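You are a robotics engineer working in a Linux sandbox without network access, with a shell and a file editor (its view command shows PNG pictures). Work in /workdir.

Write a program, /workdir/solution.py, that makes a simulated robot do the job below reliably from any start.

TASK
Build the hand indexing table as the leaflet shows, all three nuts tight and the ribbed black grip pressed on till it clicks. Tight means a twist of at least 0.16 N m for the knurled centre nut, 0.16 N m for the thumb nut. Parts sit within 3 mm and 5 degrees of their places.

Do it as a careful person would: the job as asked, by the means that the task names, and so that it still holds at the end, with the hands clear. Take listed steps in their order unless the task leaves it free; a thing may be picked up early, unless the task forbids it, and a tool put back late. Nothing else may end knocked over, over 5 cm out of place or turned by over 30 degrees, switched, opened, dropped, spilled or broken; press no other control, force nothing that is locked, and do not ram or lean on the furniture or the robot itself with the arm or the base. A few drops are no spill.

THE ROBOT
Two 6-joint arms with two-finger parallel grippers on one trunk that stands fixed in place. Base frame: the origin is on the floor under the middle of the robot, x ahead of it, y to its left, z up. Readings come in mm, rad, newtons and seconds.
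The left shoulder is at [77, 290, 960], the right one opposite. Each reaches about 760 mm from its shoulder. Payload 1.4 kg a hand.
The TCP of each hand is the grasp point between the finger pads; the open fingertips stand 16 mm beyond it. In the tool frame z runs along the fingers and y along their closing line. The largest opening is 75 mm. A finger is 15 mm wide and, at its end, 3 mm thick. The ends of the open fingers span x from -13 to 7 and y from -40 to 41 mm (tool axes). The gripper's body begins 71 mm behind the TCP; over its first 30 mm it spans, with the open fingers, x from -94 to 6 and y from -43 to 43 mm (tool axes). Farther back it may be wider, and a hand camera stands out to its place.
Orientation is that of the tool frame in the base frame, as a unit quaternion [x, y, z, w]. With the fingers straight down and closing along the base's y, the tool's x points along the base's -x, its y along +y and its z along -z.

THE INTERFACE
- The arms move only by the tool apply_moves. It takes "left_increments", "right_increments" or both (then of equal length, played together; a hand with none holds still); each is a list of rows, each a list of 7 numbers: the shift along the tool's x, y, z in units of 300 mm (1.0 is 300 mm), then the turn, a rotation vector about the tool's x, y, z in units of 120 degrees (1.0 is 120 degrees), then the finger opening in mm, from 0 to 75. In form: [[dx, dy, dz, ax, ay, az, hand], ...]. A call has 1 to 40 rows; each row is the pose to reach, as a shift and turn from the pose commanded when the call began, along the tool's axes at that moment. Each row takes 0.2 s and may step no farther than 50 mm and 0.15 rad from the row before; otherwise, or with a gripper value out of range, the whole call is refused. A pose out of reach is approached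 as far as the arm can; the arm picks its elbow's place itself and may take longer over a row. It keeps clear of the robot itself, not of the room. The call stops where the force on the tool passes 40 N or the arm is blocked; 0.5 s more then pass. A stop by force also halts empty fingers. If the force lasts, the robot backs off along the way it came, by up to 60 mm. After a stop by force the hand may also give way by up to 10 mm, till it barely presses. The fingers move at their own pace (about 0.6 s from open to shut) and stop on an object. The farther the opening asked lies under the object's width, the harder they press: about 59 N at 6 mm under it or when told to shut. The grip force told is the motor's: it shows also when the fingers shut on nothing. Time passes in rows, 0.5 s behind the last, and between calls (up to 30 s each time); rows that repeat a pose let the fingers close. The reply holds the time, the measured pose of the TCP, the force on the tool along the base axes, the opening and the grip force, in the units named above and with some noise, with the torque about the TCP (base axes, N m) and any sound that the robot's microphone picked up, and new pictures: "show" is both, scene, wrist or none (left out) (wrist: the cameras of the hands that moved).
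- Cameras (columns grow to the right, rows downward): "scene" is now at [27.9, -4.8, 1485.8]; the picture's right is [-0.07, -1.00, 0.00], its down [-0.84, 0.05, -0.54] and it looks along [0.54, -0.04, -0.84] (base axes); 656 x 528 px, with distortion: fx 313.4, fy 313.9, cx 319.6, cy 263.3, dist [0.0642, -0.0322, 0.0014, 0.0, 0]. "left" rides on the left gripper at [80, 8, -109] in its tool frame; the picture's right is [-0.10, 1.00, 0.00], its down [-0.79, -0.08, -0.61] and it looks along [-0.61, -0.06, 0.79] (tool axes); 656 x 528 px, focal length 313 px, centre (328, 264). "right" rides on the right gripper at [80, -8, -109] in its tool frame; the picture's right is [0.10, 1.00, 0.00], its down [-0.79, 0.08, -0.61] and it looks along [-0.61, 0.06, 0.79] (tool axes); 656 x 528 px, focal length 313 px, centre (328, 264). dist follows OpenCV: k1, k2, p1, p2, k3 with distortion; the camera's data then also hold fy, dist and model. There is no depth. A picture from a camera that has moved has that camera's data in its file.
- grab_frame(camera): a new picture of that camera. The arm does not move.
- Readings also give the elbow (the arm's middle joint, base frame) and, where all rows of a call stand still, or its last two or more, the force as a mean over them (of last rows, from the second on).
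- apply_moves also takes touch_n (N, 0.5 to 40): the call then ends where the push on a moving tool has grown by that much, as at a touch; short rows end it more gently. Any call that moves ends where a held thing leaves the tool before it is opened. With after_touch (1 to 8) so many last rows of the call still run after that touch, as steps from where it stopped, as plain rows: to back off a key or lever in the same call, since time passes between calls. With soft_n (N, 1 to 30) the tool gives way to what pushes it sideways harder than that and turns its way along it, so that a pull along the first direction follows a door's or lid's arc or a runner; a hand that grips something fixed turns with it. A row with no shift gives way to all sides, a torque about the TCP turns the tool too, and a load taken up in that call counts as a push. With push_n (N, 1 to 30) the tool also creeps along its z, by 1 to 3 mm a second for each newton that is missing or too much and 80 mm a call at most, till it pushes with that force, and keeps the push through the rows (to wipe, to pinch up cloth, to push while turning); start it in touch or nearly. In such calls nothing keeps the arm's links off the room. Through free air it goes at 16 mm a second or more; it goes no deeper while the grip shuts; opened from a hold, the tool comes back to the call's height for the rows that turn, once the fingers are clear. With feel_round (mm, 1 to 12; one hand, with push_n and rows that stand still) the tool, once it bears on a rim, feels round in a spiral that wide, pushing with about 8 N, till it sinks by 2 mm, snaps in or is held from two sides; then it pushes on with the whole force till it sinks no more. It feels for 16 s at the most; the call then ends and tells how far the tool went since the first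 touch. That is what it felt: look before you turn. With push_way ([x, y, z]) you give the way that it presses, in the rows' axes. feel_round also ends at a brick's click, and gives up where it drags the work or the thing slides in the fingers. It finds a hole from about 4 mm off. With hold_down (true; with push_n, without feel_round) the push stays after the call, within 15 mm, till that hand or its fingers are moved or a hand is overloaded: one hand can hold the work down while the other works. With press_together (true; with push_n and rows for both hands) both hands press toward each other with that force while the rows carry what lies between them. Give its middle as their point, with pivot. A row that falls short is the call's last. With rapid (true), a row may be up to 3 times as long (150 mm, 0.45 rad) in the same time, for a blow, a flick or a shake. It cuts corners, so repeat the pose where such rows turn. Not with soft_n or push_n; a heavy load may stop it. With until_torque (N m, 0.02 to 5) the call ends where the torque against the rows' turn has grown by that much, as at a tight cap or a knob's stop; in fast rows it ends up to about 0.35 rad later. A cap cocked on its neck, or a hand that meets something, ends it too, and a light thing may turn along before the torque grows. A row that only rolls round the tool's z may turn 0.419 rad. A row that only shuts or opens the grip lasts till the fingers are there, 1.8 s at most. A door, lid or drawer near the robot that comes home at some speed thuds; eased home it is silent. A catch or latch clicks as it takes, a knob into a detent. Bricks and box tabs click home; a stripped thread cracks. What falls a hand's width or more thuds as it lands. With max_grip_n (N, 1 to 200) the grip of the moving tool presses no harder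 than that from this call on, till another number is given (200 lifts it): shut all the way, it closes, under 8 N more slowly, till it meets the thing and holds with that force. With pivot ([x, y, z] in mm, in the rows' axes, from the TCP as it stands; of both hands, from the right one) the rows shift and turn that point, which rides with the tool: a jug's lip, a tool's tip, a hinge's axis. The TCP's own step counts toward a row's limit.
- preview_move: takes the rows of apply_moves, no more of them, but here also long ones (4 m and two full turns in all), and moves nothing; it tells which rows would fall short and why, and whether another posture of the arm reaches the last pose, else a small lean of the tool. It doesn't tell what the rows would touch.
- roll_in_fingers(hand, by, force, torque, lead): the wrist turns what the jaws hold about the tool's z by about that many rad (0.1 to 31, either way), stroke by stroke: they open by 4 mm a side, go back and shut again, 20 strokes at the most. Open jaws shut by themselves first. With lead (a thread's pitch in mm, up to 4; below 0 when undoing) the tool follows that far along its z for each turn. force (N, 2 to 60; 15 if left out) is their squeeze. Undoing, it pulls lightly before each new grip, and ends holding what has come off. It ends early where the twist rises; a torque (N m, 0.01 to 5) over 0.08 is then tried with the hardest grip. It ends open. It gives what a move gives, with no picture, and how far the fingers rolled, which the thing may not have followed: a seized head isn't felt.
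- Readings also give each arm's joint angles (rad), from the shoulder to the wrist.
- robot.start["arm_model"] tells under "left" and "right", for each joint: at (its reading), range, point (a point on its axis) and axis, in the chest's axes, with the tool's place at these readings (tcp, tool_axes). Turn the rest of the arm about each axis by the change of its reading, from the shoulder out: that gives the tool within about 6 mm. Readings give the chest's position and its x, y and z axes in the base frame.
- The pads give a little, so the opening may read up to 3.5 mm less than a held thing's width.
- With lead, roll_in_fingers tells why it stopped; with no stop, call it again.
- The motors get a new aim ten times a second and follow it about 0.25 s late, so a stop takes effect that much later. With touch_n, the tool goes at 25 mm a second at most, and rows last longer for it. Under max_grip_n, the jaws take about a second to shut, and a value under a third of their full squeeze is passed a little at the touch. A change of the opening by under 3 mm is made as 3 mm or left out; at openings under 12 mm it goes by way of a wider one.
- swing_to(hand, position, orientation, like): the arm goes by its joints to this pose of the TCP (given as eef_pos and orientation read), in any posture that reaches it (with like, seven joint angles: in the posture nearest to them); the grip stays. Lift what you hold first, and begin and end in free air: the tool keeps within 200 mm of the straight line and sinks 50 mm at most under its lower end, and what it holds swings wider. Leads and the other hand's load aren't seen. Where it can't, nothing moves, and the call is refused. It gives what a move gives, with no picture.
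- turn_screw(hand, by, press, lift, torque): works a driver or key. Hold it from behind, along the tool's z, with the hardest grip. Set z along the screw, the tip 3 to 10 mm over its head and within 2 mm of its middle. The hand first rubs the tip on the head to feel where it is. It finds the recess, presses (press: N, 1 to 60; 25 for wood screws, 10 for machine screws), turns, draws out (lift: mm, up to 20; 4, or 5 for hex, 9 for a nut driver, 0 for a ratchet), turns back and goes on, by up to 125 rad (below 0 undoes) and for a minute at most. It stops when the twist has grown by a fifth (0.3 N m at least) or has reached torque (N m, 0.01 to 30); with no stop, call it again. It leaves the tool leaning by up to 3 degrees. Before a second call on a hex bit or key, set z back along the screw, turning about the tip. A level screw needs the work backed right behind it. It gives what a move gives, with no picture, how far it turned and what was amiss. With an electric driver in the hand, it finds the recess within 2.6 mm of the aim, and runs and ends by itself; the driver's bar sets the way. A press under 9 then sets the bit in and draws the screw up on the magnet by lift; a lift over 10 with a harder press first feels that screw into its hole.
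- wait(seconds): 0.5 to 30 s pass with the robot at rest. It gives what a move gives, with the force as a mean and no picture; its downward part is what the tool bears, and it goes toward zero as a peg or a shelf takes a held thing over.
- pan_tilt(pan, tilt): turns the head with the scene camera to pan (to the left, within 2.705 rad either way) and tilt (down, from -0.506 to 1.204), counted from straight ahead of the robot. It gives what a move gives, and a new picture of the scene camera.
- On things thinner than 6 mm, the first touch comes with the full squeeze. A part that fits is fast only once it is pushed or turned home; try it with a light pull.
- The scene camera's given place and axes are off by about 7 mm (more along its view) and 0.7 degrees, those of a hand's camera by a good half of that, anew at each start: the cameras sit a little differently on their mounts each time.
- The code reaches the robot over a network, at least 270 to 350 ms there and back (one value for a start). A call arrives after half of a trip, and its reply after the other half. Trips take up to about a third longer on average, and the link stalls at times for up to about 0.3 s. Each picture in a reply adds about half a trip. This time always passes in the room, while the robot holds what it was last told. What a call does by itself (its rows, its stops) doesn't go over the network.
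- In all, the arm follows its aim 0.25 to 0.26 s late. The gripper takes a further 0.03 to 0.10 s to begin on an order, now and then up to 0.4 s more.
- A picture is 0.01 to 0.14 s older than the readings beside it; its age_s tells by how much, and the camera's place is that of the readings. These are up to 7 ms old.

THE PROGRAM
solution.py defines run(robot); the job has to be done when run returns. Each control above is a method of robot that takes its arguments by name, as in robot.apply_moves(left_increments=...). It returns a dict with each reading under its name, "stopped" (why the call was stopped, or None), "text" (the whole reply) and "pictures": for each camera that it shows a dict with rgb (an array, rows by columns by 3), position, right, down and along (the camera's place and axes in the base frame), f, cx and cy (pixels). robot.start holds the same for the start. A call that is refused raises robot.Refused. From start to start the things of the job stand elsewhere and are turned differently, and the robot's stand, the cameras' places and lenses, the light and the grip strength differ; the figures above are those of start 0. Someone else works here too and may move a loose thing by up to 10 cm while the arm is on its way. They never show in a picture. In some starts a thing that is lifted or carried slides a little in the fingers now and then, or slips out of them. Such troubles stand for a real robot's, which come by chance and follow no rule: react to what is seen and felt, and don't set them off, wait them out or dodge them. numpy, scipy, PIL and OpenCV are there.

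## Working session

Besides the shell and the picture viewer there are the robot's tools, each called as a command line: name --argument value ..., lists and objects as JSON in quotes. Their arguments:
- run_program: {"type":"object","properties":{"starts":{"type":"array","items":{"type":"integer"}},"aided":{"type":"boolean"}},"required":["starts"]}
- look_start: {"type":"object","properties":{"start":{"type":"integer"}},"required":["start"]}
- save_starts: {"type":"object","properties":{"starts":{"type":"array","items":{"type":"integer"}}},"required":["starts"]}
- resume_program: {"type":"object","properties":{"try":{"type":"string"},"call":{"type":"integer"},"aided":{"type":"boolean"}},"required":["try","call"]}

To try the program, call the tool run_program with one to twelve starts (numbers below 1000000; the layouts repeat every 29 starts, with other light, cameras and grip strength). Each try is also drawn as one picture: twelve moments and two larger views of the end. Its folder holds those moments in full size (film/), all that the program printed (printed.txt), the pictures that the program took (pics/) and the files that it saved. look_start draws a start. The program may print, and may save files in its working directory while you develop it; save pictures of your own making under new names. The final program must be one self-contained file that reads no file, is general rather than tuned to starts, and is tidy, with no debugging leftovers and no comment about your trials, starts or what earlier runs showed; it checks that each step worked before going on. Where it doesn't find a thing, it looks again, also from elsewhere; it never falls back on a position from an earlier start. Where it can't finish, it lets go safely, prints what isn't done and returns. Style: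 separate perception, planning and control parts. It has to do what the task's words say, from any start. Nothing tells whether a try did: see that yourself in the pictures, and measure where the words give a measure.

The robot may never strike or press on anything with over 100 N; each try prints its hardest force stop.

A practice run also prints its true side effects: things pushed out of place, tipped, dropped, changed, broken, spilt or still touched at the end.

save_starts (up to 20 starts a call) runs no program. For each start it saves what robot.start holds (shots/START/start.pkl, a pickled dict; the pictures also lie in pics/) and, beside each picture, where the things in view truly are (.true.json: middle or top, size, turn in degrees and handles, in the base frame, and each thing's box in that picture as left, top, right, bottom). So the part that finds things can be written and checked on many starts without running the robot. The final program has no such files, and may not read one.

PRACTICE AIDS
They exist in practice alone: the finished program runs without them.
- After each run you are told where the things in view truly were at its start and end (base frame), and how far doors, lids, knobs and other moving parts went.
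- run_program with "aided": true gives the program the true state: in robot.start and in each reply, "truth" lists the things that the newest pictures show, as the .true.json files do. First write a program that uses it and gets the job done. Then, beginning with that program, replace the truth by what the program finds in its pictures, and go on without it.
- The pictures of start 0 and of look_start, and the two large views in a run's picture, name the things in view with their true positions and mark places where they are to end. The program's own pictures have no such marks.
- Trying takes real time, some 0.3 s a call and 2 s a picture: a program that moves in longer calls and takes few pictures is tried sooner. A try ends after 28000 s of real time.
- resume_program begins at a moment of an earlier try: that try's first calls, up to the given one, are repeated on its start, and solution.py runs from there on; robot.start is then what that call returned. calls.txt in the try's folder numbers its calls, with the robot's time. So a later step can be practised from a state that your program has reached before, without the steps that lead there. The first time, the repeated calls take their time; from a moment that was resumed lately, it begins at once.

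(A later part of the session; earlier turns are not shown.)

run_program --starts '[136,137,138,139,140,141,142,143,144,145,146,147]'

```text
start 136: the program ran to its end; ended at 1387 s after 516 calls; force stops 0; side effects: none; picture: runs/040_start136/film.png
truly, at the start (base frame, mm): thrust bearing middle [365.0, 280.0, 748.0], turned -2.0 degrees; worm wheel middle [563.0, 178.0, 755.0], turned 18.0 degrees; slotted face plate middle [325.0, 62.0, 753.0], turned -98.0 degrees; worm shaft middle [496.0, -55.0, 760.0], turned 12.0 degrees; half shell middle [465.0, -235.0, 748.0], turned -153.0 degrees; saddle clamp middle [485.0, 196.0, 748.0], turned 160.0 degrees; half shell middle [388.0, -236.0, 748.0], turned -148.0 degrees; saddle clamp middle [409.0, -81.0, 748.0], turned 107.0 degrees; thumb nut middle [584.0, -149.0, 747.0], turned -110.0 degrees; thumb nut middle [410.0, -167.0, 747.0], turned 81.0 degrees; knurled centre nut middle [382.0, 163.0, 747.0], turned 65.0 degrees; ribbed hand grip middle [531.0, -231.0, 764.0], turned -103.0 degrees; worm holder middle [495.0, -45.0, 751.0], turned -81.0 degrees; knob holder middle [530.0, -232.0, 744.0], turned -103.0 degrees; sample gear middle [405.0, -388.0, 749.0], turned -90.0 degrees; brown sample mailer left inner wall middle [400.0, -487.0, 741.0], turned to 0.0 degrees (shut 90.0, open 0.0)
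truly, at the end (base frame, mm): thrust bearing middle [505.0, 73.0, 762.0], turned -101.0 degrees; worm wheel middle [505.0, 73.0, 786.0], turned 16.0 degrees; slotted face plate middle [505.0, 73.0, 814.0], turned -180.0 degrees; worm shaft middle [461.0, 64.0, 777.0], turned 1.0 degrees; half shell middle [461.0, 117.0, 769.0], turned -90.0 degrees; saddle clamp middle [461.0, 29.0, 785.0], turned 90.0 degrees; half shell middle [461.0, 29.0, 769.0], turned -90.0 degrees; saddle clamp middle [461.0, 117.0, 785.0], turned 90.0 degrees; thumb nut middle [444.0, 29.0, 800.0], turned 44.0 degrees; thumb nut middle [444.0, 117.0, 800.0], turned -131.0 degrees; knurled centre nut middle [505.0, 73.0, 834.0], turned -32.0 degrees; ribbed hand grip middle [461.0, 1.0, 777.0], turned 0.0 degrees; sample gear middle [405.0, -388.0, 749.0], turned -90.0 degrees; brown sample mailer left front ear middle [315.0, -563.0, 741.0], turned to -0.0 degrees (shut 90.0, open 0.0); brown sample mailer left inner wall middle [400.0, -487.0, 741.0], turned to 0.0 degrees (shut 90.0, open 0.0); brown sample mailer left wall top middle [400.0, -520.0, 741.0], turned to 0.0 degrees (shut 90.0, open 0.0)
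truly, parts that move: brown sample mailer left inner wall turns from 90 (shut) to 0 (open) degrees: 0 at the start, 0 to 0 on the way, 0 at the end; brown sample mailer left front ear turns from 90 (shut) to 0 (open) degrees: -0 at the start, -0 to -0 on the way, -0 at the end; brown sample mailer left wall top turns from 90 (shut) to 0 (open) degrees: 0 at the start, 0 to 0 on the way, 0 at the end
thumb nut: it doesn't lie as it did a moment ago
The table is built.

start 137: the program ran to its end; ended at 1529 s after 529 calls; force stops 0; side effects: none; picture: runs/040_start137/film.png
truly, at the start (base frame, mm): thrust bearing middle [426.0, -3.0, 748.0], turned -106.0 degrees; worm wheel middle [533.0, 345.0, 755.0], turned 118.0 degrees; slotted face plate middle [304.0, 206.0, 753.0], turned 144.0 degrees; worm shaft middle [494.0, -32.0, 760.0], turned 7.0 degrees; half shell middle [349.0, 0.0, 748.0], turned -58.0 degrees; saddle clamp middle [324.0, -213.0, 748.0], turned -101.0 degrees; half shell middle [316.0, 105.0, 748.0], turned 127.0 degrees; saddle clamp middle [620.0, -17.0, 748.0], turned 103.0 degrees; thumb nut middle [342.0, -114.0, 747.0], turned 118.0 degrees; thumb nut middle [532.0, -243.0, 747.0], turned 20.0 degrees; knurled centre nut middle [618.0, 117.0, 747.0], turned -10.0 degrees; ribbed hand grip middle [592.0, -182.0, 764.0], turned -98.0 degrees; sample gear middle [405.0, -338.0, 749.0], turned -90.0 degrees; worm holder middle [494.0, -22.0, 751.0], turned -86.0 degrees; knob holder middle [591.0, -183.0, 744.0], turned -98.0 degrees; brown sample mailer left inner wall middle [400.0, -437.0, 741.0], turned to 0.0 degrees (shut 90.0, open 0.0)
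truly, at the end (base frame, mm): thrust bearing middle [505.0, 123.0, 762.0], turned -87.0 degrees; worm wheel middle [505.0, 123.0, 786.0], turned 80.0 degrees; slotted face plate middle [505.0, 123.0, 814.0], turned 0.0 degrees; worm shaft middle [461.0, 114.0, 777.0], turned -180.0 degrees; half shell middle [461.0, 79.0, 769.0], turned -90.0 degrees; saddle clamp middle [461.0, 79.0, 785.0], turned -90.0 degrees; half shell middle [461.0, 167.0, 769.0], turned 90.0 degrees; saddle clamp middle [461.0, 167.0, 785.0], turned -90.0 degrees; thumb nut middle [444.0, 167.0, 800.0], turned 17.0 degrees; thumb nut middle [444.0, 79.0, 800.0], turned -172.0 degrees; knurled centre nut middle [505.0, 123.0, 834.0], turned -39.0 degrees; ribbed hand grip middle [461.0, 51.0, 777.0], turned 0.0 degrees; brown sample mailer left front ear middle [315.0, -513.0, 741.0], turned to -0.0 degrees (shut 90.0, open 0.0); brown sample mailer left inner wall middle [400.0, -437.0, 741.0], turned to 0.0 degrees (shut 90.0, open 0.0); brown sample mailer left wall top middle [400.0, -470.0, 741.0], turned to 0.0 degrees (shut 90.0, open 0.0); brown sample mailer left outer wall middle [400.0, -504.0, 741.0], turned to -0.0 degrees (shut 90.0, open 0.0)
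truly, parts that move: brown sample mailer left inner wall turns from 90 (shut) to 0 (open) degrees: 0 at the start, 0 to 0 on the way, 0 at the end; brown sample mailer left front ear turns from 90 (shut) to 0 (open) degrees: -0 at the start, -0 to -0 on the way, -0 at the end; brown sample mailer left wall top turns from 90 (shut) to 0 (open) degrees: 0 at the start, 0 to 0 on the way, 0 at the end; brown sample mailer left outer wall turns from 90 (shut) to 0 (open) degrees: -0 at the start, -0 to -0 on the way, -0 at the end
saddle clamp: it doesn't lie as it did a moment ago
The table is built.

start 138: the program ran to its end; ended at 1520 s after 553 calls; force stops 0; side effects: none; picture: runs/040_start138/film.png
truly, at the start (base frame, mm): thrust bearing middle [513.0, -78.0, 748.0], turned 91.0 degrees; worm wheel middle [519.0, 321.0, 755.0], turned 16.0 degrees; slotted face plate middle [374.0, 320.0, 753.0], turned -109.0 degrees; worm shaft middle [715.0, -61.0, 760.0], turned -4.0 degrees; half shell middle [437.0, 71.0, 748.0], turned 125.0 degrees; saddle clamp middle [388.0, 147.0, 748.0], turned -146.0 degrees; half shell middle [459.0, 141.0, 748.0], turned -30.0 degrees; saddle clamp middle [325.0, 162.0, 748.0], turned 161.0 degrees; thumb nut middle [358.0, -162.0, 747.0], turned -4.0 degrees; thumb nut middle [430.0, -224.0, 747.0], turned 138.0 degrees; knurled centre nut middle [494.0, 232.0, 747.0], turned -55.0 degrees; ribbed hand grip middle [594.0, -53.0, 764.0], turned -55.0 degrees; sample gear middle [455.0, -338.0, 749.0], turned -90.0 degrees; brown sample mailer left inner wall middle [450.0, -437.0, 741.0], turned to 0.0 degrees (shut 90.0, open 0.0); knob holder middle [595.0, -54.0, 744.0], turned -55.0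 degrees; brown sample mailer left wall top middle [450.0, -470.0, 741.0], turned to 0.0 degrees (shut 90.0, open 0.0)
truly, at the end (base frame, mm): worm wheel middle [555.0, 123.0, 786.0], turned -42.0 degrees; slotted face plate middle [555.0, 123.0, 814.0], turned 90.0 degrees; worm shaft middle [511.0, 114.0, 777.0], turned 0.0 degrees; half shell middle [511.0, 79.0, 769.0], turned 90.0 degrees; saddle clamp middle [511.0, 79.0, 785.0], turned 90.0 degrees; half shell middle [511.0, 167.0, 769.0], turned -90.0 degrees; saddle clamp middle [511.0, 167.0, 785.0], turned -90.0 degrees; thumb nut middle [494.0, 167.0, 800.0], turned 176.0 degrees; thumb nut middle [494.0, 79.0, 800.0], turned -64.0 degrees; knurled centre nut middle [555.0, 123.0, 834.0], turned -151.0 degrees; ribbed hand grip middle [511.0, 51.0, 777.0], turned 0.0 degrees; brown sample mailer left front ear middle [365.0, -513.0, 741.0], turned to -0.0 degrees (shut 90.0, open 0.0); brown sample mailer left inner wall middle [450.0, -437.0, 741.0], turned to 0.0 degrees (shut 90.0, open 0.0); brown sample mailer left wall top middle [450.0, -470.0, 741.0], turned to 0.0 degrees (shut 90.0, open 0.0); brown sample mailer left outer wall middle [450.0, -504.0, 741.0], turned to -0.0 degrees (shut 90.0, open 0.0); sample gear middle [455.0, -338.0, 749.0], turned -90.0 degrees
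truly, parts that move: brown sample mailer left inner wall turns from 90 (shut) to 0 (open) degrees: 0 at the start, 0 to 0 on the way, 0 at the end; brown sample mailer left wall top turns from 90 (shut) to 0 (open) degrees: 0 at the start, 0 to 0 on the way, 0 at the end; brown sample mailer left front ear turns from 90 (shut) to 0 (open) degrees: -0 at the start, -0 to -0 on the way, -0 at the end; brown sample mailer left outer wall turns from 90 (shut) to 0 (open) degrees: -0 at the start, -0 to -0 on the way, -0 at the end
The table is built.

start 139: the program ran to its end; ended at 1529 s after 556 calls; force stops 0; side effects: none; picture: runs/040_start139/film.png
truly, at the start (base frame, mm): thrust bearing middle [345.0, 180.0, 748.0], turned 143.0 degrees; worm wheel middle [396.0, 285.0, 755.0], turned -106.0 degrees; slotted face plate middle [597.0, 163.0, 753.0], turned 135.0 degrees; worm shaft middle [568.0, -113.0, 760.0], turned -32.0 degrees; half shell middle [470.0, 110.0, 748.0], turned -105.0 degrees; saddle clamp middle [446.0, 9.0, 748.0], turned 76.0 degrees; half shell middle [446.0, -162.0, 748.0], turned -155.0 degrees; saddle clamp middle [448.0, -58.0, 748.0], turned 113.0 degrees; thumb nut middle [476.0, -241.0, 747.0], turned -159.0 degrees; thumb nut middle [488.0, 156.0, 747.0], turned -108.0 degrees; knurled centre nut middle [382.0, -16.0, 747.0], turned 25.0 degrees; ribbed hand grip middle [572.0, -291.0, 764.0], turned -120.0 degrees; sample gear middle [455.0, -438.0, 749.0], turned -90.0 degrees; brown sample mailer left front ear middle [365.0, -613.0, 741.0], turned to -0.0 degrees (shut 90.0, open 0.0); brown sample mailer left inner wall middle [450.0, -537.0, 741.0], turned to 0.0 degrees (shut 90.0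, open 0.0); brown sample mailer left wall top middle [450.0, -570.0, 741.0], turned to 0.0 degrees (shut 90.0, open 0.0)
truly, at the end (base frame, mm): thrust bearing middle [555.0, 23.0, 762.0], turned 144.0 degrees; worm wheel middle [555.0, 23.0, 786.0], turned -121.0 degrees; slotted face plate middle [555.0, 23.0, 814.0], turned 90.0 degrees; worm shaft middle [511.0, 14.0, 777.0], turned 180.0 degrees; half shell middle [511.0, 67.0, 769.0], turned -90.0 degrees; saddle clamp middle [511.0, 67.0, 785.0], turned 89.0 degrees; half shell middle [511.0, -21.0, 769.0], turned -90.0 degrees; saddle clamp middle [512.0, -21.0, 785.0], turned 90.0 degrees; thumb nut middle [494.0, -21.0, 800.0], turned -7.0 degrees; thumb nut middle [494.0, 67.0, 800.0], turned 2.0 degrees; knurled centre nut middle [555.0, 23.0, 834.0], turned -53.0 degrees; ribbed hand grip middle [511.0, -49.0, 777.0], turned 0.0 degrees; sample gear middle [455.0, -438.0, 749.0], turned -90.0 degrees; brown sample mailer left front ear middle [365.0, -613.0, 741.0], turned to -0.0 degrees (shut 90.0, open 0.0); brown sample mailer left inner wall middle [450.0, -537.0, 741.0], turned to 0.0 degrees (shut 90.0, open 0.0); brown sample mailer left wall top middle [450.0, -570.0, 741.0], turned to 0.0 degrees (shut 90.0, open 0.0)
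truly, parts that move: brown sample mailer left front ear turns from 90 (shut) to 0 (open) degrees: -0 at the start, -0 to -0 on the way, -0 at the end; brown sample mailer left inner wall turns from 90 (shut) to 0 (open) degrees: 0 at the start, 0 to 0 on the way, 0 at the end; brown sample mailer left wall top turns from 90 (shut) to 0 (open) degrees: 0 at the start, 0 to 0 on the way, 0 at the end
worm wheel: the left arm stopped: stopped in row 7 (left hand): the held thing left the tool; the commanded pose is now the measured one
worm wheel: the left arm stopped: stopped in row 6 (left hand): the held thing left the tool; the commanded pose is now the measured one
The table is built.

start 140: the program ran to its end; ended at 1896 s after 699 calls; force stops 0; side effects: none; picture: runs/040_start140/film.png
truly, at the start (base frame, mm): thrust bearing middle [480.0, 239.0, 748.0], turned -41.0 degrees; worm wheel middle [316.0, 363.0, 755.0], turned -29.0 degrees; slotted face plate middle [362.0, 96.0, 753.0], turned 139.0 degrees; worm shaft middle [548.0, -59.0, 760.0], turned -2.0 degrees; half shell middle [511.0, -191.0, 748.0], turned 27.0 degrees; saddle clamp middle [624.0, 8.0, 748.0], turned -173.0 degrees; half shell middle [607.0, 149.0, 748.0], turned -67.0 degrees; saddle clamp middle [487.0, -67.0, 748.0], turned 29.0 degrees; thumb nut middle [288.0, -37.0, 747.0], turned 170.0 degrees; thumb nut middle [312.0, -148.0, 747.0], turned -133.0 degrees; knurled centre nut middle [409.0, 315.0, 747.0], turned 155.0 degrees; ribbed hand grip middle [383.0, -42.0, 764.0], turned -126.0 degrees; knob holder middle [382.0, -43.0, 744.0], turned -126.0 degrees; sample gear middle [405.0, -338.0, 749.0], turned -90.0 degrees; worm holder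 middle [549.0, -49.0, 751.0], turned -95.0 degrees; brown sample mailer left inner wall middle [400.0, -437.0, 741.0], turned to 0.0 degrees (shut 90.0, open 0.0)
truly, at the end (base frame, mm): thrust bearing middle [505.0, 123.0, 762.0], turned 116.0 degrees; worm wheel middle [505.0, 123.0, 786.0], turned -157.0 degrees; slotted face plate middle [505.0, 123.0, 814.0], turned 90.0 degrees; worm shaft middle [461.0, 114.0, 777.0], turned 180.0 degrees; half shell middle [461.0, 79.0, 769.0], turned 90.0 degrees; saddle clamp middle [461.0, 167.0, 785.0], turned 90.0 degrees; half shell middle [461.0, 167.0, 769.0], turned -90.0 degrees; saddle clamp middle [461.0, 79.0, 785.0], turned 90.0 degrees; thumb nut middle [444.0, 167.0, 800.0], turned -23.0 degrees; thumb nut middle [444.0, 79.0, 800.0], turned 137.0 degrees; knurled centre nut middle [505.0, 123.0, 834.0], turned 70.0 degrees; ribbed hand grip middle [461.0, 51.0, 777.0], turned 0.0 degrees; brown sample mailer left front ear middle [314.0, -513.0, 741.0], turned to -0.0 degrees (shut 90.0, open 0.0); brown sample mailer left inner wall middle [400.0, -437.0, 741.0], turned to 0.0 degrees (shut 90.0, open 0.0); brown sample mailer left wall top middle [400.0, -470.0, 741.0], turned to 0.0 degrees (shut 90.0, open 0.0); brown sample mailer left outer wall middle [400.0, -504.0, 741.0], turned to -0.0 degrees (shut 90.0, open 0.0)
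truly, parts that move: brown sample mailer left inner wall turns from 90 (shut) to 0 (open) degrees: 0 at the start, 0 to 0 on the way, 0 at the end; brown sample mailer left front ear turns from 90 (shut) to 0 (open) degrees: -0 at the start, -0 to -0 on the way, -0 at the end; brown sample mailer left wall top turns from 90 (shut) to 0 (open) degrees: 0 at the start, 0 to 0 on the way, 0 at the end; brown sample mailer left outer wall turns from 90 (shut) to 0 (open) degrees: -0 at the start, -0 to -0 on the way, -0 at the end
half shell: the right hand is held off its way
The table is built.

start 141: the program ran to its end; ended at 1336 s after 497 calls; force stops 0; side effects: none; picture: runs/040_start141/film.png
truly, at the start (base frame, mm): thrust bearing middle [600.0, 248.0, 748.0], turned 142.0 degrees; worm wheel middle [477.0, 260.0, 755.0], turned -122.0 degrees; slotted face plate middle [605.0, 375.0, 753.0], turned 180.0 degrees; worm shaft middle [650.0, 10.0, 760.0], turned -12.0 degrees; half shell middle [380.0, 261.0, 748.0], turned 90.0 degrees; saddle clamp middle [490.0, -35.0, 748.0], turned -75.0 degrees; half shell middle [399.0, 109.0, 748.0], turned -77.0 degrees; saddle clamp middle [344.0, 78.0, 748.0], turned 8.0 degrees; thumb nut middle [463.0, -142.0, 747.0], turned 134.0 degrees; thumb nut middle [348.0, 173.0, 747.0], turned -77.0 degrees; knurled centre nut middle [456.0, 132.0, 747.0], turned -16.0 degrees; ribbed hand grip middle [558.0, -151.0, 764.0], turned -97.0 degrees; brown sample mailer left front ear middle [364.0, -513.0, 741.0], turned to -0.0 degrees (shut 90.0, open 0.0); brown sample mailer left inner wall middle [450.0, -437.0, 741.0], turned to 0.0 degrees (shut 90.0, open 0.0); sample gear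 middle [455.0, -338.0, 749.0], turned -90.0 degrees; brown sample mailer left wall top middle [450.0, -470.0, 741.0], turned to 0.0 degrees (shut 90.0, open 0.0)
truly, at the end (base frame, mm): worm wheel middle [555.0, 123.0, 786.0], turned -132.0 degrees; slotted face plate middle [555.0, 123.0, 814.0], turned -180.0 degrees; worm shaft middle [511.0, 114.0, 777.0], turned 180.0 degrees; half shell middle [511.0, 167.0, 769.0], turned 90.0 degrees; saddle clamp middle [511.0, 79.0, 785.0], turned -90.0 degrees; half shell middle [511.0, 79.0, 769.0], turned -90.0 degrees; saddle clamp middle [511.0, 167.0, 785.0], turned 90.0 degrees; thumb nut middle [494.0, 79.0, 800.0], turned -74.0 degrees; thumb nut middle [494.0, 167.0, 800.0], turned 53.0 degrees; knurled centre nut middle [555.0, 123.0, 834.0], turned -147.0 degrees; ribbed hand grip middle [511.0, 51.0, 777.0], turned 0.0 degrees; brown sample mailer left front ear middle [364.0, -513.0, 741.0], turned to -0.0 degrees (shut 90.0, open 0.0); brown sample mailer left inner wall middle [450.0, -437.0, 741.0], turned to 0.0 degrees (shut 90.0, open 0.0); brown sample mailer left wall top middle [450.0, -470.0, 741.0], turned to 0.0 degrees (shut 90.0, open 0.0); sample gear middle [455.0, -338.0, 749.0], turned -90.0 degrees; brown sample mailer left outer wall middle [450.0, -504.0, 741.0], turned to -0.0 degrees (shut 90.0, open 0.0)
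truly, parts that move: brown sample mailer left front ear turns from 90 (shut) to 0 (open) degrees: -0 at the start, -0 to -0 on the way, -0 at the end; brown sample mailer left inner wall turns from 90 (shut) to 0 (open) degrees: 0 at the start, 0 to 0 on the way, 0 at the end; brown sample mailer left wall top turns from 90 (shut) to 0 (open) degrees: 0 at the start, 0 to 0 on the way, 0 at the end; brown sample mailer left outer wall turns from 90 (shut) to 0 (open) degrees: -0 at the start, -0 to -0 on the way, -0 at the end
The table is built.

start 142: the program ran to its end; ended at 1408 s after 518 calls; force stops 0; side effects: none; picture: runs/040_start142/film.png
truly, at the start (base frame, mm): thrust bearing middle [292.0, 191.0, 748.0], turned 147.0 degrees; worm wheel middle [267.0, 297.0, 755.0], turned 156.0 degrees; slotted face plate middle [449.0, 282.0, 753.0], turned 156.0 degrees; worm shaft middle [524.0, 10.0, 760.0], turned -14.0 degrees; half shell middle [304.0, -1.0, 748.0], turned -158.0 degrees; saddle clamp middle [233.0, -172.0, 748.0], turned 43.0 degrees; half shell middle [568.0, -233.0, 748.0], turned -100.0 degrees; saddle clamp middle [535.0, 178.0, 748.0], turned -13.0 degrees; thumb nut middle [419.0, 100.0, 747.0], turned -157.0 degrees; thumb nut middle [314.0, -115.0, 747.0], turned -32.0 degrees; knurled centre nut middle [236.0, 86.0, 747.0], turned 142.0 degrees; ribbed hand grip middle [382.0, -32.0, 764.0], turned -125.0 degrees; sample gear middle [355.0, -288.0, 749.0], turned -90.0 degrees; knob holder middle [382.0, -33.0, 744.0], turned -125.0 degrees; brown sample mailer left inner wall middle [350.0, -387.0, 741.0], turned to 0.0 degrees (shut 90.0, open 0.0); worm holder middle [527.0, 20.0, 751.0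], turned -107.0 degrees
truly, at the end (base frame, mm): slotted face plate middle [455.0, 173.0, 814.0], turned 180.0 degrees; worm shaft middle [411.0, 164.0, 777.0], turned 180.0 degrees; half shell middle [412.0, 217.0, 769.0], turned -90.0 degrees; saddle clamp middle [411.0, 217.0, 785.0], turned 90.0 degrees; half shell middle [411.0, 129.0, 769.0], turned -90.0 degrees; saddle clamp middle [411.0, 129.0, 785.0], turned -90.0 degrees; thumb nut middle [394.0, 129.0, 800.0], turned -67.0 degrees; thumb nut middle [394.0, 217.0, 800.0], turned 37.0 degrees; knurled centre nut middle [455.0, 173.0, 834.0], turned 114.0 degrees; ribbed hand grip middle [411.0, 101.0, 777.0], turned 0.0 degrees; brown sample mailer left front ear middle [264.0, -463.0, 741.0], turned to -0.0 degrees (shut 90.0, open 0.0); brown sample mailer left wall top middle [350.0, -420.0, 741.0], turned to 0.0 degrees (shut 90.0, open 0.0); brown sample mailer left outer wall middle [350.0, -454.0, 741.0], turned to -0.0 degrees (shut 90.0, open 0.0); brown sample mailer left inner wall middle [350.0, -387.0, 741.0], turned to 0.0 degrees (shut 90.0, open 0.0); brown sample mailer front wall middle [263.0, -583.0, 741.0], turned to 0.0 degrees (shut 90.0, open 0.0); sample gear middle [355.0, -288.0, 749.0], turned -90.0 degrees
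truly, parts that move: brown sample mailer left inner wall turns from 90 (shut) to 0 (open) degrees: 0 at the start, 0 to 0 on the way, 0 at the end; brown sample mailer left wall top turns from 90 (shut) to 0 (open) degrees: 0 at the start, 0 to 0 on the way, 0 at the end; brown sample mailer left front ear turns from 90 (shut) to 0 (open) degrees: -0 at the start, -0 to -0 on the way, -0 at the end; brown sample mailer left outer wall turns from 90 (shut) to 0 (open) degrees: -0 at the start, -0 to -0 on the way, -0 at the end; brown sample mailer left lid wing turns from 90 (shut) to 0 (open) degrees: 0 at the start, 0 to 0 on the way, 0 at the end; brown sample mailer front wall turns from 90 (shut) to 0 (open) degrees: 0 at the start, 0 to 0 on the way, 0 at the end
The table is built.

start 143: the program ran to its end; ended at 1511 s after 564 calls; force stops 0; side effects: none; picture: runs/040_start143/film.png
truly, at the start (base frame, mm): thrust bearing middle [573.0, 117.0, 748.0], turned 101.0 degrees; worm wheel middle [389.0, 263.0, 755.0], turned -143.0 degrees; slotted face plate middle [569.0, 210.0, 753.0], turned 178.0 degrees; worm shaft middle [555.0, -178.0, 760.0], turned -6.0 degrees; half shell middle [406.0, 34.0, 748.0], turned -49.0 degrees; saddle clamp middle [442.0, -127.0, 748.0], turned -72.0 degrees; half shell middle [312.0, -306.0, 748.0], turned 115.0 degrees; saddle clamp middle [359.0, 103.0, 748.0], turned -32.0 degrees; thumb nut middle [400.0, -31.0, 747.0], turned -60.0 degrees; thumb nut middle [600.0, -310.0, 747.0], turned 15.0 degrees; knurled centre nut middle [350.0, -76.0, 747.0], turned -100.0 degrees; ribbed hand grip middle [424.0, -312.0, 764.0], turned -70.0 degrees; knob holder middle [425.0, -313.0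, 744.0], turned -70.0 degrees; sample gear middle [405.0, -438.0, 749.0], turned -90.0 degrees; worm holder middle [556.0, -168.0, 751.0], turned -99.0 degrees; brown sample mailer left inner wall middle [400.0, -537.0, 741.0], turned to 0.0 degrees (shut 90.0, open 0.0)
truly, at the end (base frame, mm): thrust bearing middle [505.0, 23.0, 762.0], turned 130.0 degrees; worm wheel middle [505.0, 24.0, 786.0], turned 77.0 degrees; slotted face plate middle [505.0, 23.0, 814.0], turned -180.0 degrees; worm shaft middle [461.0, 14.0, 777.0], turned 0.0 degrees; half shell middle [461.0, -21.0, 769.0], turned -90.0 degrees; saddle clamp middle [461.0, -21.0, 785.0], turned -89.0 degrees; half shell middle [461.0, 67.0, 769.0], turned -90.0 degrees; saddle clamp middle [461.0, 67.0, 785.0], turned -90.0 degrees; thumb nut middle [444.0, 67.0, 800.0], turned 29.0 degrees; thumb nut middle [444.0, -21.0, 800.0], turned 172.0 degrees; knurled centre nut middle [505.0, 23.0, 834.0], turned -173.0 degrees; ribbed hand grip middle [461.0, -49.0, 777.0], turned 0.0 degrees; sample gear middle [405.0, -438.0, 749.0], turned -90.0 degrees; brown sample mailer left inner wall middle [400.0, -537.0, 741.0], turned to 0.0 degrees (shut 90.0, open 0.0); brown sample mailer left front ear middle [315.0, -613.0, 741.0], turned to -0.0 degrees (shut 90.0, open 0.0); brown sample mailer left wall top middle [400.0, -570.0, 741.0], turned to 0.0 degrees (shut 90.0, open 0.0)
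truly, parts that move: brown sample mailer left inner wall turns from 90 (shut) to 0 (open) degrees: 0 at the start, 0 to 0 on the way, 0 at the end; brown sample mailer left front ear turns from 90 (shut) to 0 (open) degrees: -0 at the start, -0 to -0 on the way, -0 at the end; brown sample mailer left wall top turns from 90 (shut) to 0 (open) degrees: 0 at the start, 0 to 0 on the way, 0 at the end
The table is built.

start 144: the program ran to its end; ended at 1634 s after 610 calls; force stops 0; side effects: none; picture: runs/040_start144/film.png
truly, at the start (base frame, mm): thrust bearing middle [280.0, 88.0, 748.0], turned 145.0 degrees; worm wheel middle [313.0, 218.0, 755.0], turned -147.0 degrees; slotted face plate middle [487.0, 220.0, 753.0], turned -76.0 degrees; worm shaft middle [594.0, -226.0, 760.0], turned -32.0 degrees; half shell middle [372.0, 81.0, 748.0], turned 26.0 degrees; saddle clamp middle [336.0, -350.0, 748.0], turned -11.0 degrees; half shell middle [246.0, -177.0, 748.0], turned -25.0 degrees; saddle clamp middle [385.0, -130.0, 748.0], turned -178.0 degrees; thumb nut middle [454.0, -209.0, 747.0], turned -68.0 degrees; thumb nut middle [371.0, -217.0, 747.0], turned 66.0 degrees; knurled centre nut middle [244.0, -43.0, 747.0], turned -175.0 degrees; ribbed hand grip middle [562.0, -349.0, 764.0], turned -123.0 degrees; sample gear middle [355.0, -488.0, 749.0], turned -90.0 degrees; knob holder middle [562.0, -350.0, 744.0], turned -123.0 degrees; brown sample mailer left inner wall middle [350.0, -587.0, 741.0], turned to 0.0 degrees (shut 90.0, open 0.0); worm holder middle [600.0, -218.0, 751.0], turned -125.0 degrees
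truly, at the end (base frame, mm): thrust bearing middle [455.0, -27.0, 762.0], turned -89.0 degrees; worm wheel middle [455.0, -27.0, 786.0], turned -60.0 degrees; slotted face plate middle [455.0, -27.0, 814.0], turned 0.0 degrees; worm shaft middle [411.0, -36.0, 777.0], turned 180.0 degrees; half shell middle [411.0, 17.0, 769.0], turned 90.0 degrees; saddle clamp middle [411.0, 17.0, 785.0], turned 90.0 degrees; half shell middle [411.0, -71.0, 769.0], turned -90.0 degrees; saddle clamp middle [411.0, -71.0, 785.0], turned 89.0 degrees; thumb nut middle [394.0, 17.0, 800.0], turned 100.0 degrees; thumb nut middle [394.0, -71.0, 800.0], turned -136.0 degrees; knurled centre nut middle [455.0, -27.0, 834.0], turned 6.0 degrees; ribbed hand grip middle [411.0, -99.0, 777.0], turned 0.0 degrees; sample gear middle [355.0, -488.0, 749.0], turned -90.0 degrees; brown sample mailer left inner wall middle [350.0, -587.0, 741.0], turned to 0.0 degrees (shut 90.0, open 0.0); brown sample mailer left wall top middle [350.0, -620.0, 741.0], turned to 0.0 degrees (shut 90.0, open 0.0); brown sample mailer left front ear middle [264.0, -663.0, 741.0], turned to -0.0 degrees (shut 90.0, open 0.0)
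truly, parts that move: brown sample mailer left inner wall turns from 90 (shut) to 0 (open) degrees: 0 at the start, 0 to 0 on the way, 0 at the end; brown sample mailer left wall top turns from 90 (shut) to 0 (open) degrees: 0 at the start, 0 to 0 on the way, 0 at the end; brown sample mailer left front ear turns from 90 (shut) to 0 (open) degrees: -0 at the start, -0 to -0 on the way, -0 at the end; brown sample mailer left outer wall turns from 90 (shut) to 0 (open) degrees: -0 at the start, -0 to -0 on the way, -0 at the end
hand grip: it doesn't click on
The table is built.

start 145: the program ran to its end; ended at 1502 s after 587 calls; force stops 0; side effects: none; picture: runs/040_start145/film.png
truly, at the start (base frame, mm): thrust bearing middle [450.0, 317.0, 748.0], turned -53.0 degrees; worm wheel middle [450.0, -99.0, 755.0], turned -153.0 degrees; slotted face plate middle [532.0, 152.0, 753.0], turned -3.0 degrees; worm shaft middle [628.0, -135.0, 760.0], turned 20.0 degrees; half shell middle [614.0, 158.0, 748.0], turned -32.0 degrees; saddle clamp middle [526.0, -263.0, 748.0], turned 113.0 degrees; half shell middle [420.0, -339.0, 748.0], turned -113.0 degrees; saddle clamp middle [645.0, -9.0, 748.0], turned 142.0 degrees; thumb nut middle [375.0, -47.0, 747.0], turned 79.0 degrees; thumb nut middle [426.0, 51.0, 747.0], turned -36.0 degrees; knurled centre nut middle [333.0, 77.0, 747.0], turned -59.0 degrees; ribbed hand grip middle [404.0, -246.0, 764.0], turned -108.0 degrees; knob holder middle [404.0, -246.0, 744.0], turned -108.0 degrees; sample gear middle [455.0, -438.0, 749.0], turned -90.0 degrees; worm holder middle [625.0, -126.0, 751.0], turned -72.0 degrees
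truly, at the end (base frame, mm): thrust bearing middle [555.0, 23.0, 762.0], turned -91.0 degrees; worm wheel middle [555.0, 23.0, 786.0], turned -132.0 degrees; slotted face plate middle [555.0, 23.0, 814.0], turned 0.0 degrees; worm shaft middle [511.0, 14.0, 777.0], turned 0.0 degrees; half shell middle [511.0, 67.0, 769.0], turned -90.0 degrees; saddle clamp middle [511.0, -21.0, 785.0], turned -90.0 degrees; half shell middle [511.0, -21.0, 769.0], turned -90.0 degrees; saddle clamp middle [511.0, 67.0, 785.0], turned 90.0 degrees; thumb nut middle [494.0, -21.0, 800.0], turned -150.0 degrees; thumb nut middle [494.0, 67.0, 800.0], turned 98.0 degrees; knurled centre nut middle [555.0, 23.0, 834.0], turned -137.0 degrees; ribbed hand grip middle [511.0, -49.0, 777.0], turned 0.0 degrees; sample gear middle [455.0, -438.0, 749.0], turned -90.0 degrees; brown sample mailer left front ear middle [365.0, -613.0, 741.0], turned to -0.0 degrees (shut 90.0, open 0.0); brown sample mailer left inner wall middle [450.0, -537.0, 741.0], turned to 0.0 degrees (shut 90.0, open 0.0); brown sample mailer left wall top middle [450.0, -570.0, 741.0], turned to 0.0 degrees (shut 90.0, open 0.0)
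truly, parts that move: brown sample mailer left front ear turns from 90 (shut) to 0 (open) degrees: -0 at the start, -0 to -0 on the way, -0 at the end; brown sample mailer left inner wall turns from 90 (shut) to 0 (open) degrees: 0 at the start, 0 to 0 on the way, 0 at the end; brown sample mailer left wall top turns from 90 (shut) to 0 (open) degrees: 0 at the start, 0 to 0 on the way, 0 at the end; brown sample mailer left outer wall turns from 90 (shut) to 0 (open) degrees: -0 at the start, -0 to -0 on the way, -0 at the end
thrust bearing: it doesn't lie as it did a moment ago
The table is built.

start 146: the program ran to its end; ended at 1435 s after 508 calls; force stops 0; side effects: none; picture: runs/040_start146/film.png
truly, at the start (base frame, mm): thrust bearing middle [374.0, 125.0, 748.0], turned -33.0 degrees; worm wheel middle [278.0, -12.0, 755.0], turned -58.0 degrees; slotted face plate middle [362.0, 237.0, 753.0], turned -163.0 degrees; worm shaft middle [428.0, -205.0, 760.0], turned -2.0 degrees; half shell middle [348.0, -231.0, 748.0], turned 173.0 degrees; saddle clamp middle [536.0, 77.0, 748.0], turned 54.0 degrees; half shell middle [532.0, 135.0, 748.0], turned 7.0 degrees; saddle clamp middle [631.0, -267.0, 748.0], turned -96.0 degrees; thumb nut middle [312.0, -367.0, 747.0], turned 25.0 degrees; thumb nut middle [525.0, -50.0, 747.0], turned 118.0 degrees; knurled centre nut middle [296.0, -191.0, 747.0], turned 86.0 degrees; ribbed hand grip middle [416.0, -331.0, 764.0], turned -110.0 degrees; worm holder middle [429.0, -195.0, 751.0], turned -95.0 degrees; knob holder middle [415.0, -332.0, 744.0], turned -110.0 degrees; sample gear middle [355.0, -488.0, 749.0], turned -90.0 degrees
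truly, at the end (base frame, mm): thrust bearing middle [455.0, -27.0, 762.0], turned 17.0 degrees; worm wheel middle [455.0, -27.0, 786.0], turned -8.0 degrees; slotted face plate middle [455.0, -27.0, 814.0], turned -90.0 degrees; worm shaft middle [411.0, -36.0, 777.0], turned 180.0 degrees; half shell middle [411.0, -71.0, 769.0], turned 90.0 degrees; saddle clamp middle [411.0, -71.0, 785.0], turned 90.0 degrees; half shell middle [411.0, 17.0, 769.0], turned 90.0 degrees; saddle clamp middle [411.0, 17.0, 785.0], turned -89.0 degrees; thumb nut middle [394.0, -71.0, 800.0], turned -162.0 degrees; thumb nut middle [394.0, 17.0, 800.0], turned -65.0 degrees; knurled centre nut middle [455.0, -27.0, 834.0], turned -15.0 degrees; ribbed hand grip middle [411.0, -99.0, 777.0], turned 0.0 degrees; sample gear middle [355.0, -488.0, 749.0], turned -90.0 degrees; knob holder middle [415.0, -332.0, 744.0], turned -110.0 degrees; brown sample mailer left inner wall middle [350.0, -587.0, 741.0], turned to 0.0 degrees (shut 90.0, open 0.0); brown sample mailer left wall top middle [350.0, -620.0, 741.0], turned to 0.0 degrees (shut 90.0, open 0.0)
truly, parts that move: brown sample mailer left inner wall turns from 90 (shut) to 0 (open) degrees: 0 at the start, 0 to 0 on the way, 0 at the end; brown sample mailer left outer wall turns from 90 (shut) to 0 (open) degrees: -0 at the start, -0 to -0 on the way, -0 at the end; brown sample mailer left wall top turns from 90 (shut) to 0 (open) degrees: 0 at the start, 0 to 0 on the way, 0 at the end
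The table is built.

start 147: the program ran to its end; ended at 1632 s after 597 calls; force stops 0; side effects: none; picture: runs/040_start147/film.png
truly, at the start (base frame, mm): thrust bearing middle [322.0, 98.0, 748.0], turned 166.0 degrees; worm wheel middle [466.0, 272.0, 755.0], turned -34.0 degrees; slotted face plate middle [531.0, 394.0, 753.0], turned -162.0 degrees; worm shaft middle [449.0, -6.0, 760.0], turned 4.0 degrees; half shell middle [593.0, 33.0, 748.0], turned -178.0 degrees; saddle clamp middle [558.0, -90.0, 748.0], turned 172.0 degrees; half shell middle [332.0, -183.0, 748.0], turned 87.0 degrees; saddle clamp middle [340.0, 237.0, 748.0], turned -140.0 degrees; thumb nut middle [323.0, -110.0, 747.0], turned -38.0 degrees; thumb nut middle [538.0, 173.0, 747.0], turned -80.0 degrees; knurled centre nut middle [365.0, 387.0, 747.0], turned 20.0 degrees; ribbed hand grip middle [502.0, -192.0, 764.0], turned -78.0 degrees; worm holder middle [449.0, 4.0, 751.0], turned -89.0 degrees; knob holder middle [503.0, -193.0, 744.0], turned -78.0 degrees; sample gear middle [355.0, -338.0, 749.0], turned -90.0 degrees
truly, at the end (base frame, mm): slotted face plate middle [455.0, 123.0, 814.0], turned -180.0 degrees; worm shaft middle [411.0, 114.0, 777.0], turned 180.0 degrees; half shell middle [411.0, 167.0, 769.0], turned 90.0 degrees; saddle clamp middle [411.0, 167.0, 785.0], turned 89.0 degrees; half shell middle [411.0, 79.0, 769.0], turned 90.0 degrees; saddle clamp middle [411.0, 79.0, 785.0], turned 90.0 degrees; thumb nut middle [394.0, 167.0, 800.0], turned -135.0 degrees; thumb nut middle [394.0, 79.0, 800.0], turned 37.0 degrees; knurled centre nut middle [455.0, 123.0, 834.0], turned -95.0 degrees; ribbed hand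 grip middle [411.0, 51.0, 777.0], turned 0.0 degrees; brown sample mailer left front ear middle [264.0, -513.0, 741.0], turned to -0.0 degrees (shut 90.0, open 0.0); brown sample mailer left inner wall middle [350.0, -437.0, 741.0], turned to 0.0 degrees (shut 90.0, open 0.0); brown sample mailer left wall top middle [350.0, -470.0, 741.0], turned to 0.0 degrees (shut 90.0, open 0.0); sample gear middle [355.0, -338.0, 749.0], turned -90.0 degrees; brown sample mailer left outer wall middle [350.0, -504.0, 741.0], turned to -0.0 degrees (shut 90.0, open 0.0); brown sample mailer front wall middle [263.0, -633.0, 741.0], turned to 0.0 degrees (shut 90.0, open 0.0)
truly, parts that move: brown sample mailer left front ear turns from 90 (shut) to 0 (open) degrees: -0 at the start, -0 to -0 on the way, -0 at the end; brown sample mailer left inner wall turns from 90 (shut) to 0 (open) degrees: 0 at the start, 0 to 0 on the way, 0 at the end; brown sample mailer left wall top turns from 90 (shut) to 0 (open) degrees: 0 at the start, 0 to 0 on the way, 0 at the end; brown sample mailer left outer wall turns from 90 (shut) to 0 (open) degrees: -0 at the start, -0 to -0 on the way, -0 at the end; brown sample mailer front wall turns from 90 (shut) to 0 (open) degrees: 0 at the start, 0 to 0 on the way, 0 at the end
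thrust bearing: it has slid too far in the fingers
The table is built.
```

```bash
cd /workdir && cp solution.py solution_040.py && ls runs/040_start144 runs/040_start144/film | head -40; head -5 runs/040_start144/calls.txt; for r in runs/040_*; do echo $r $(grep -c -i "click\|snap" $r/calls.txt) $(grep -c -i "thud" $r/calls.txt); cat $r/printed.txt | cut -c1-150; done
```

```text
runs/040_start144:
calls.txt
film
film.png
pics
printed.txt
solution.py

runs/040_start144/film:
00_0s.png
01_53s.png
02_112s.png
03_168s.png
04_239s.png
05_345s.png
06_548s.png
07_769s.png
08_957s.png
09_1127s.png
10_1408s.png
11_1634s.png
1 4.3 s apply_moves
2 6.8 s apply_moves
3 8.3 s pan_tilt
4 28.6 s apply_moves
5 29.0 s grab_frame
runs/040_start136 0 0
thumb nut: it doesn't lie as it did a moment ago
The table is built.
runs/040_start137 0 0
saddle clamp: it doesn't lie as it did a moment ago
The table is built.
runs/040_start138 0 0
The table is built.
runs/040_start139 0 0
worm wheel: the left arm stopped: stopped in row 7 (left hand): the held thing left the tool; the commanded pose is now the measured one
worm wheel: the left arm stopped: stopped in row 6 (left hand): the held thing left the tool; the commanded pose is now the measured one
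The table is built.
runs/040_start140 0 0
half shell: the right hand is held off its way
The table is built.
runs/040_start141 0 0
The table is built.
runs/040_start142 0 0
The table is built.
runs/040_start143 0 0
The table is built.
runs/040_start144 0 0
hand grip: it doesn't click on
The table is built.
runs/040_start145 0 0
thrust bearing: it doesn't lie as it did a moment ago
The table is built.
runs/040_start146 0 0
The table is built.
runs/040_start147 0 0
thrust bearing: it has slid too far in the fingers
The table is built.
```

View /workdir/runs/040_start144/film.png

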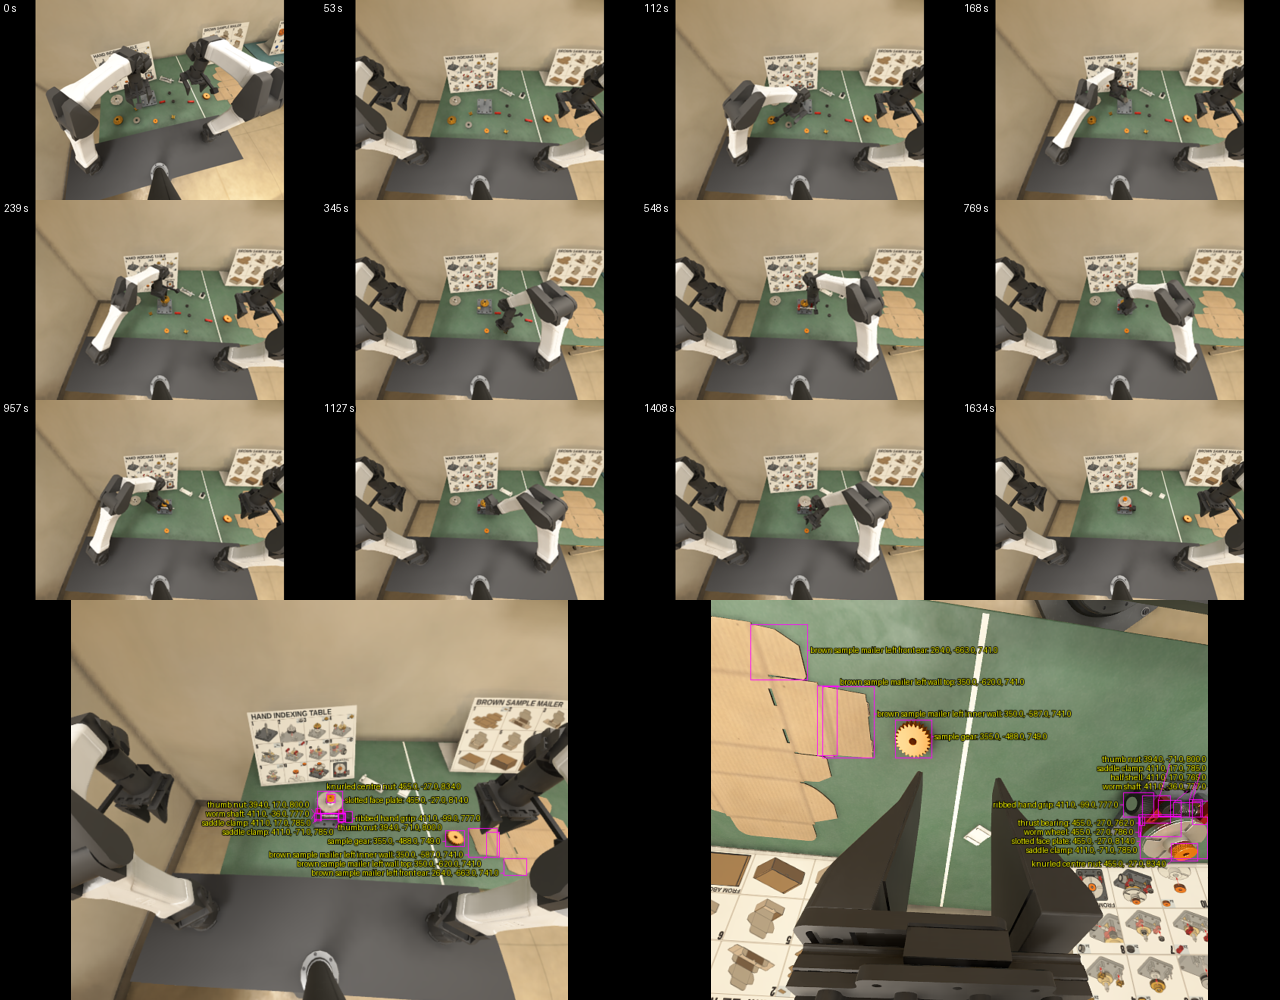

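```bash
cd /workdir && cat pv.py; ls runs/040_start144/pics | grep png | tr '\n' ' ' | cut -c1-3500; echo; awk '$2>1000 && $2<1420' runs/040_start144/calls.txt | awk '{printf "%s:%s:%s ", $1,$2,substr($4,1,1)}'
```

```text
# pv.py run lo hi [cols]: the raw pictures of these calls
from dv import *
run=sys.argv[1];pf=picfiles(run)
ns=[int(x) for x in sys.argv[2].split(',')] if ',' in sys.argv[2] else [n for n in pf if int(sys.argv[2])<=n<=int(sys.argv[3])]
ims=[]
for n in ns:
    n=min(pf,key=lambda k:abs(k-n));im=cv2.imread(pf[n][1]);cv2.putText(im,f'{n} {pf[n][0]}',(5,25),0,.9,(0,0,255),2);ims.append(im)
k=len(ims);cols=1 if k==1 else 2 if k<=4 else 3 if k<=9 else 4;w=min(656,1300//cols)
montage(ims,cols,'m.png',(w,w*528//656));print(ns)
000_left.png 000_right.png 000_scene.png 004_scene.png 007_left.png 009_left.png 012_left.png 014_left.png 017_left.png 021_right.png 024_right.png 027_right.png 029_right.png 032_right.png 036_right.png 039_right.png 041_right.png 044_right.png 046_right.png 050_left.png 053_left.png 055_left.png 058_left.png 061_left.png 064_left.png 070_left.png 072_left.png 075_left.png 077_left.png 082_left.png 086_left.png 092_left.png 097_left.png 099_left.png 102_left.png 107_left.png 110_left.png 112_left.png 114_left.png 121_left.png 126_left.png 128_left.png 131_left.png 136_left.png 138_left.png 141_left.png 143_left.png 145_left.png 147_left.png 149_left.png 153_left.png 157_left.png 161_right.png 163_right.png 172_right.png 175_right.png 177_right.png 182_right.png 184_right.png 187_right.png 189_right.png 191_right.png 193_right.png 195_right.png 198_right.png 200_right.png 202_right.png 204_right.png 206_right.png 209_right.png 214_right.png 216_right.png 218_right.png 224_right.png 227_right.png 229_right.png 232_right.png 236_right.png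 238_right.png 241_right.png 246_right.png 248_right.png 250_right.png 252_right.png 256_right.png 260_right.png 262_right.png 264_right.png 268_right.png 271_right.png 273_right.png 275_right.png 277_right.png 279_right.png 281_right.png 283_right.png 285_right.png 289_right.png 291_right.png 295_right.png 297_right.png 299_right.png 304_right.png 306_right.png 308_right.png 310_right.png 312_right.png 320_right.png 323_right.png 325_right.png 369_right.png 371_right.png 373_right.png 378_right.png 380_right.png 382_right.png 385_right.png 387_right.png 395_right.png 398_left.png 400_left.png 441_left.png 445_right.png 447_right.png 453_right.png 455_right.png 457_right.png 459_right.png 461_right.png 462_right.png 464_right.png 466_right.png 468_right.png 473_right.png 476_right.png 478_right.png 480_right.png 481_right.png 483_right.png 485_right.png 487_right.png 492_right.png 494_right.png 496_right.png 499_right.png 500_right.png 502_right.png 504_right.png 506_right.png 513_right.png 515_right.png 523_left.png 525_left.png 528_right.png 532_left.png 534_left.png 539_left.png 541_left.png 543_left.png 545_left.png 547_left.png 549_left.png 550_left.png 552_left.png 557_left.png 559_left.png 562_left.png 568_left.png 570_left.png 572_left.png 576_left.png 580_left.png 583_right.png 585_right.png 587_right.png 590_right.png 596_right.png 598_right.png 600_right.png 602_right.png 610_right.png 612_right.png 614_right.png 665_right.png 667_right.png 

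376:1006.0:a 377:1013.0:a 378:1014.2:a 379:1020.5:a 380:1028.8:a 381:1030.2:a 382:1036.4:a 383:1044.2:a 384:1045.4:a 385:1049.6:a 386:1051.2:a 387:1052.4:a 388:1053.6:a 389:1055.3:a 390:1057.5:a 391:1057.8:g 392:1064.3:a 393:1068.1:a 394:1068.3:g 395:1074.4:a 396:1074.7:g 397:1077.6:a 398:1078.8:a 399:1079.8:a 400:1081.4:a 401:1083.4:a 402:1083.7:g 403:1087.9:a 404:1088.2:g 405:1092.8:a 406:1093.1:g 407:1095.7:a 408:1096.0:g 409:1098.5:a 410:1098.8:g 411:1099.8:g 412:1103.7:a 413:1104.0:g 414:1107.8:a 415:1108.1:g 416:1112.0:a 417:1112.3:g 418:1118.2:a 419:1119.4:a 420:1121.0:a 421:1122.2:a 422:1122.5:g 423:1126.7:a 424:1127.0:g 425:1131.3:a 426:1131.6:g 427:1134.3:a 428:1134.6:g 429:1135.5:g 430:1139.4:a 431:1139.7:g 432:1143.5:a 433:1143.8:g 434:1147.7:a 435:1148.0:g 436:1153.9:a 437:1155.1:a 438:1156.7:a 439:1158.1:a 440:1158.4:g 441:1162.7:a 442:1163.0:g 443:1167.3:a 444:1167.7:g 445:1170.3:a 446:1171.8:a 447:1172.2:g 448:1173.1:g 449:1177.0:a 450:1177.3:g 451:1181.1:a 452:1181.4:g 453:1185.3:a 454:1185.6:g 455:1191.4:a 456:1192.7:a 457:1194.3:a 458:1195.9:a 459:1197.3:a 460:1197.6:g 461:1202.7:a 462:1203.0:g 463:1205.9:a 464:1207.1:a 465:1208.7:a 466:1211.6:a 467:1216.8:a 468:1221.5:a 469:1223.2:a 470:1223.5:g 471:1227.8:a 472:1228.1:g 473:1233.6:a 474:1238.7:a 475:1239.0:g 476:1260.5:a 477:1266.3:a 478:1266.6:g 479:1273.2:a 480:1273.5:g 481:1276.3:a 482:1277.3:a 483:1279.0:a 484:1280.8:a 485:1281.0:g 486:1286.2:a 487:1286.5:g 488:1290.7:a 489:1291.0:g 490:1295.4:a 491:1295.7:g 492:1298.2:a 493:1298.4:g 494:1300.7:a 495:1301.0:g 496:1301.8:g 497:1305.5:a 498:1305.7:g 499:1309.4:a 500:1310.6:a 501:1312.2:a 502:1315.2:a 503:1315.5:g 504:1321.7:a 505:1322.0:g 506:1329.8:a 507:1330.1:g 508:1335.3:a 509:1336.3:a 510:1337.3:a 511:1338.9:a 512:1340.8:a 513:1341.1:g 514:1346.0:a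 515:1346.3:g 516:1350.9:a 517:1351.2:g 518:1353.9:a 519:1355.9:a 520:1357.5:a 521:1357.9:g 522:1359.8:a 523:1361.4:a 524:1364.2:a 525:1364.5:g 526:1371.8:a 527:1376.3:a 528:1376.6:g 529:1389.3:a 530:1389.6:g 531:1398.8:a 532:1399.1:g 533:1408.3:a 534:1408.7:g 535:1411.2:a 536:1412.2:a 537:1413.2:a 538:1414.8:a 539:1416.6:a 540:1417.0:g 
```

```bash
cd /workdir && cat > pq.py <<'E'
# pq.py run n1,n2,... : raw pictures by file number
import sys,glob,cv2,numpy as np
run=sys.argv[1];fs={int(f.split('/')[-1][:3]):f for f in glob.glob(f'runs/{run}/pics/*.png')}
a=sys.argv[2]
ns=[int(x) for x in a.split(',')] if ',' in a else [n for n in sorted(fs) if int(a)<=n<=int(sys.argv[3])]
ims=[]
for n in ns:
    n=min(fs,key=lambda k:abs(k-n));im=cv2.imread(fs[n]);cv2.putText(im,fs[n].split('/')[-1],(5,25),0,.9,(0,0,255),2);ims.append(im)
k=len(ims);cols=1 if k==1 else 2 if k<=4 else 3 if k<=9 else 4;w=min(656,1400//cols);h=w*528//656
ims=[cv2.resize(i,(w,h),interpolation=cv2.INTER_AREA) for i in ims]+[np.zeros((h,w,3),np.uint8)]*(-k%cols)
cv2.imwrite('m.png',np.vstack([np.hstack(ims[i:i+cols]) for i in range(0,len(ims),cols)]));print(ns)
E
python3 pq.py 040_start144 447,455,459,461,462,464,466,468,473,485,487,492,504,506,513,515
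```

```text
[447, 455, 459, 461, 462, 464, 466, 468, 473, 485, 487, 492, 504, 506, 513, 515]
```

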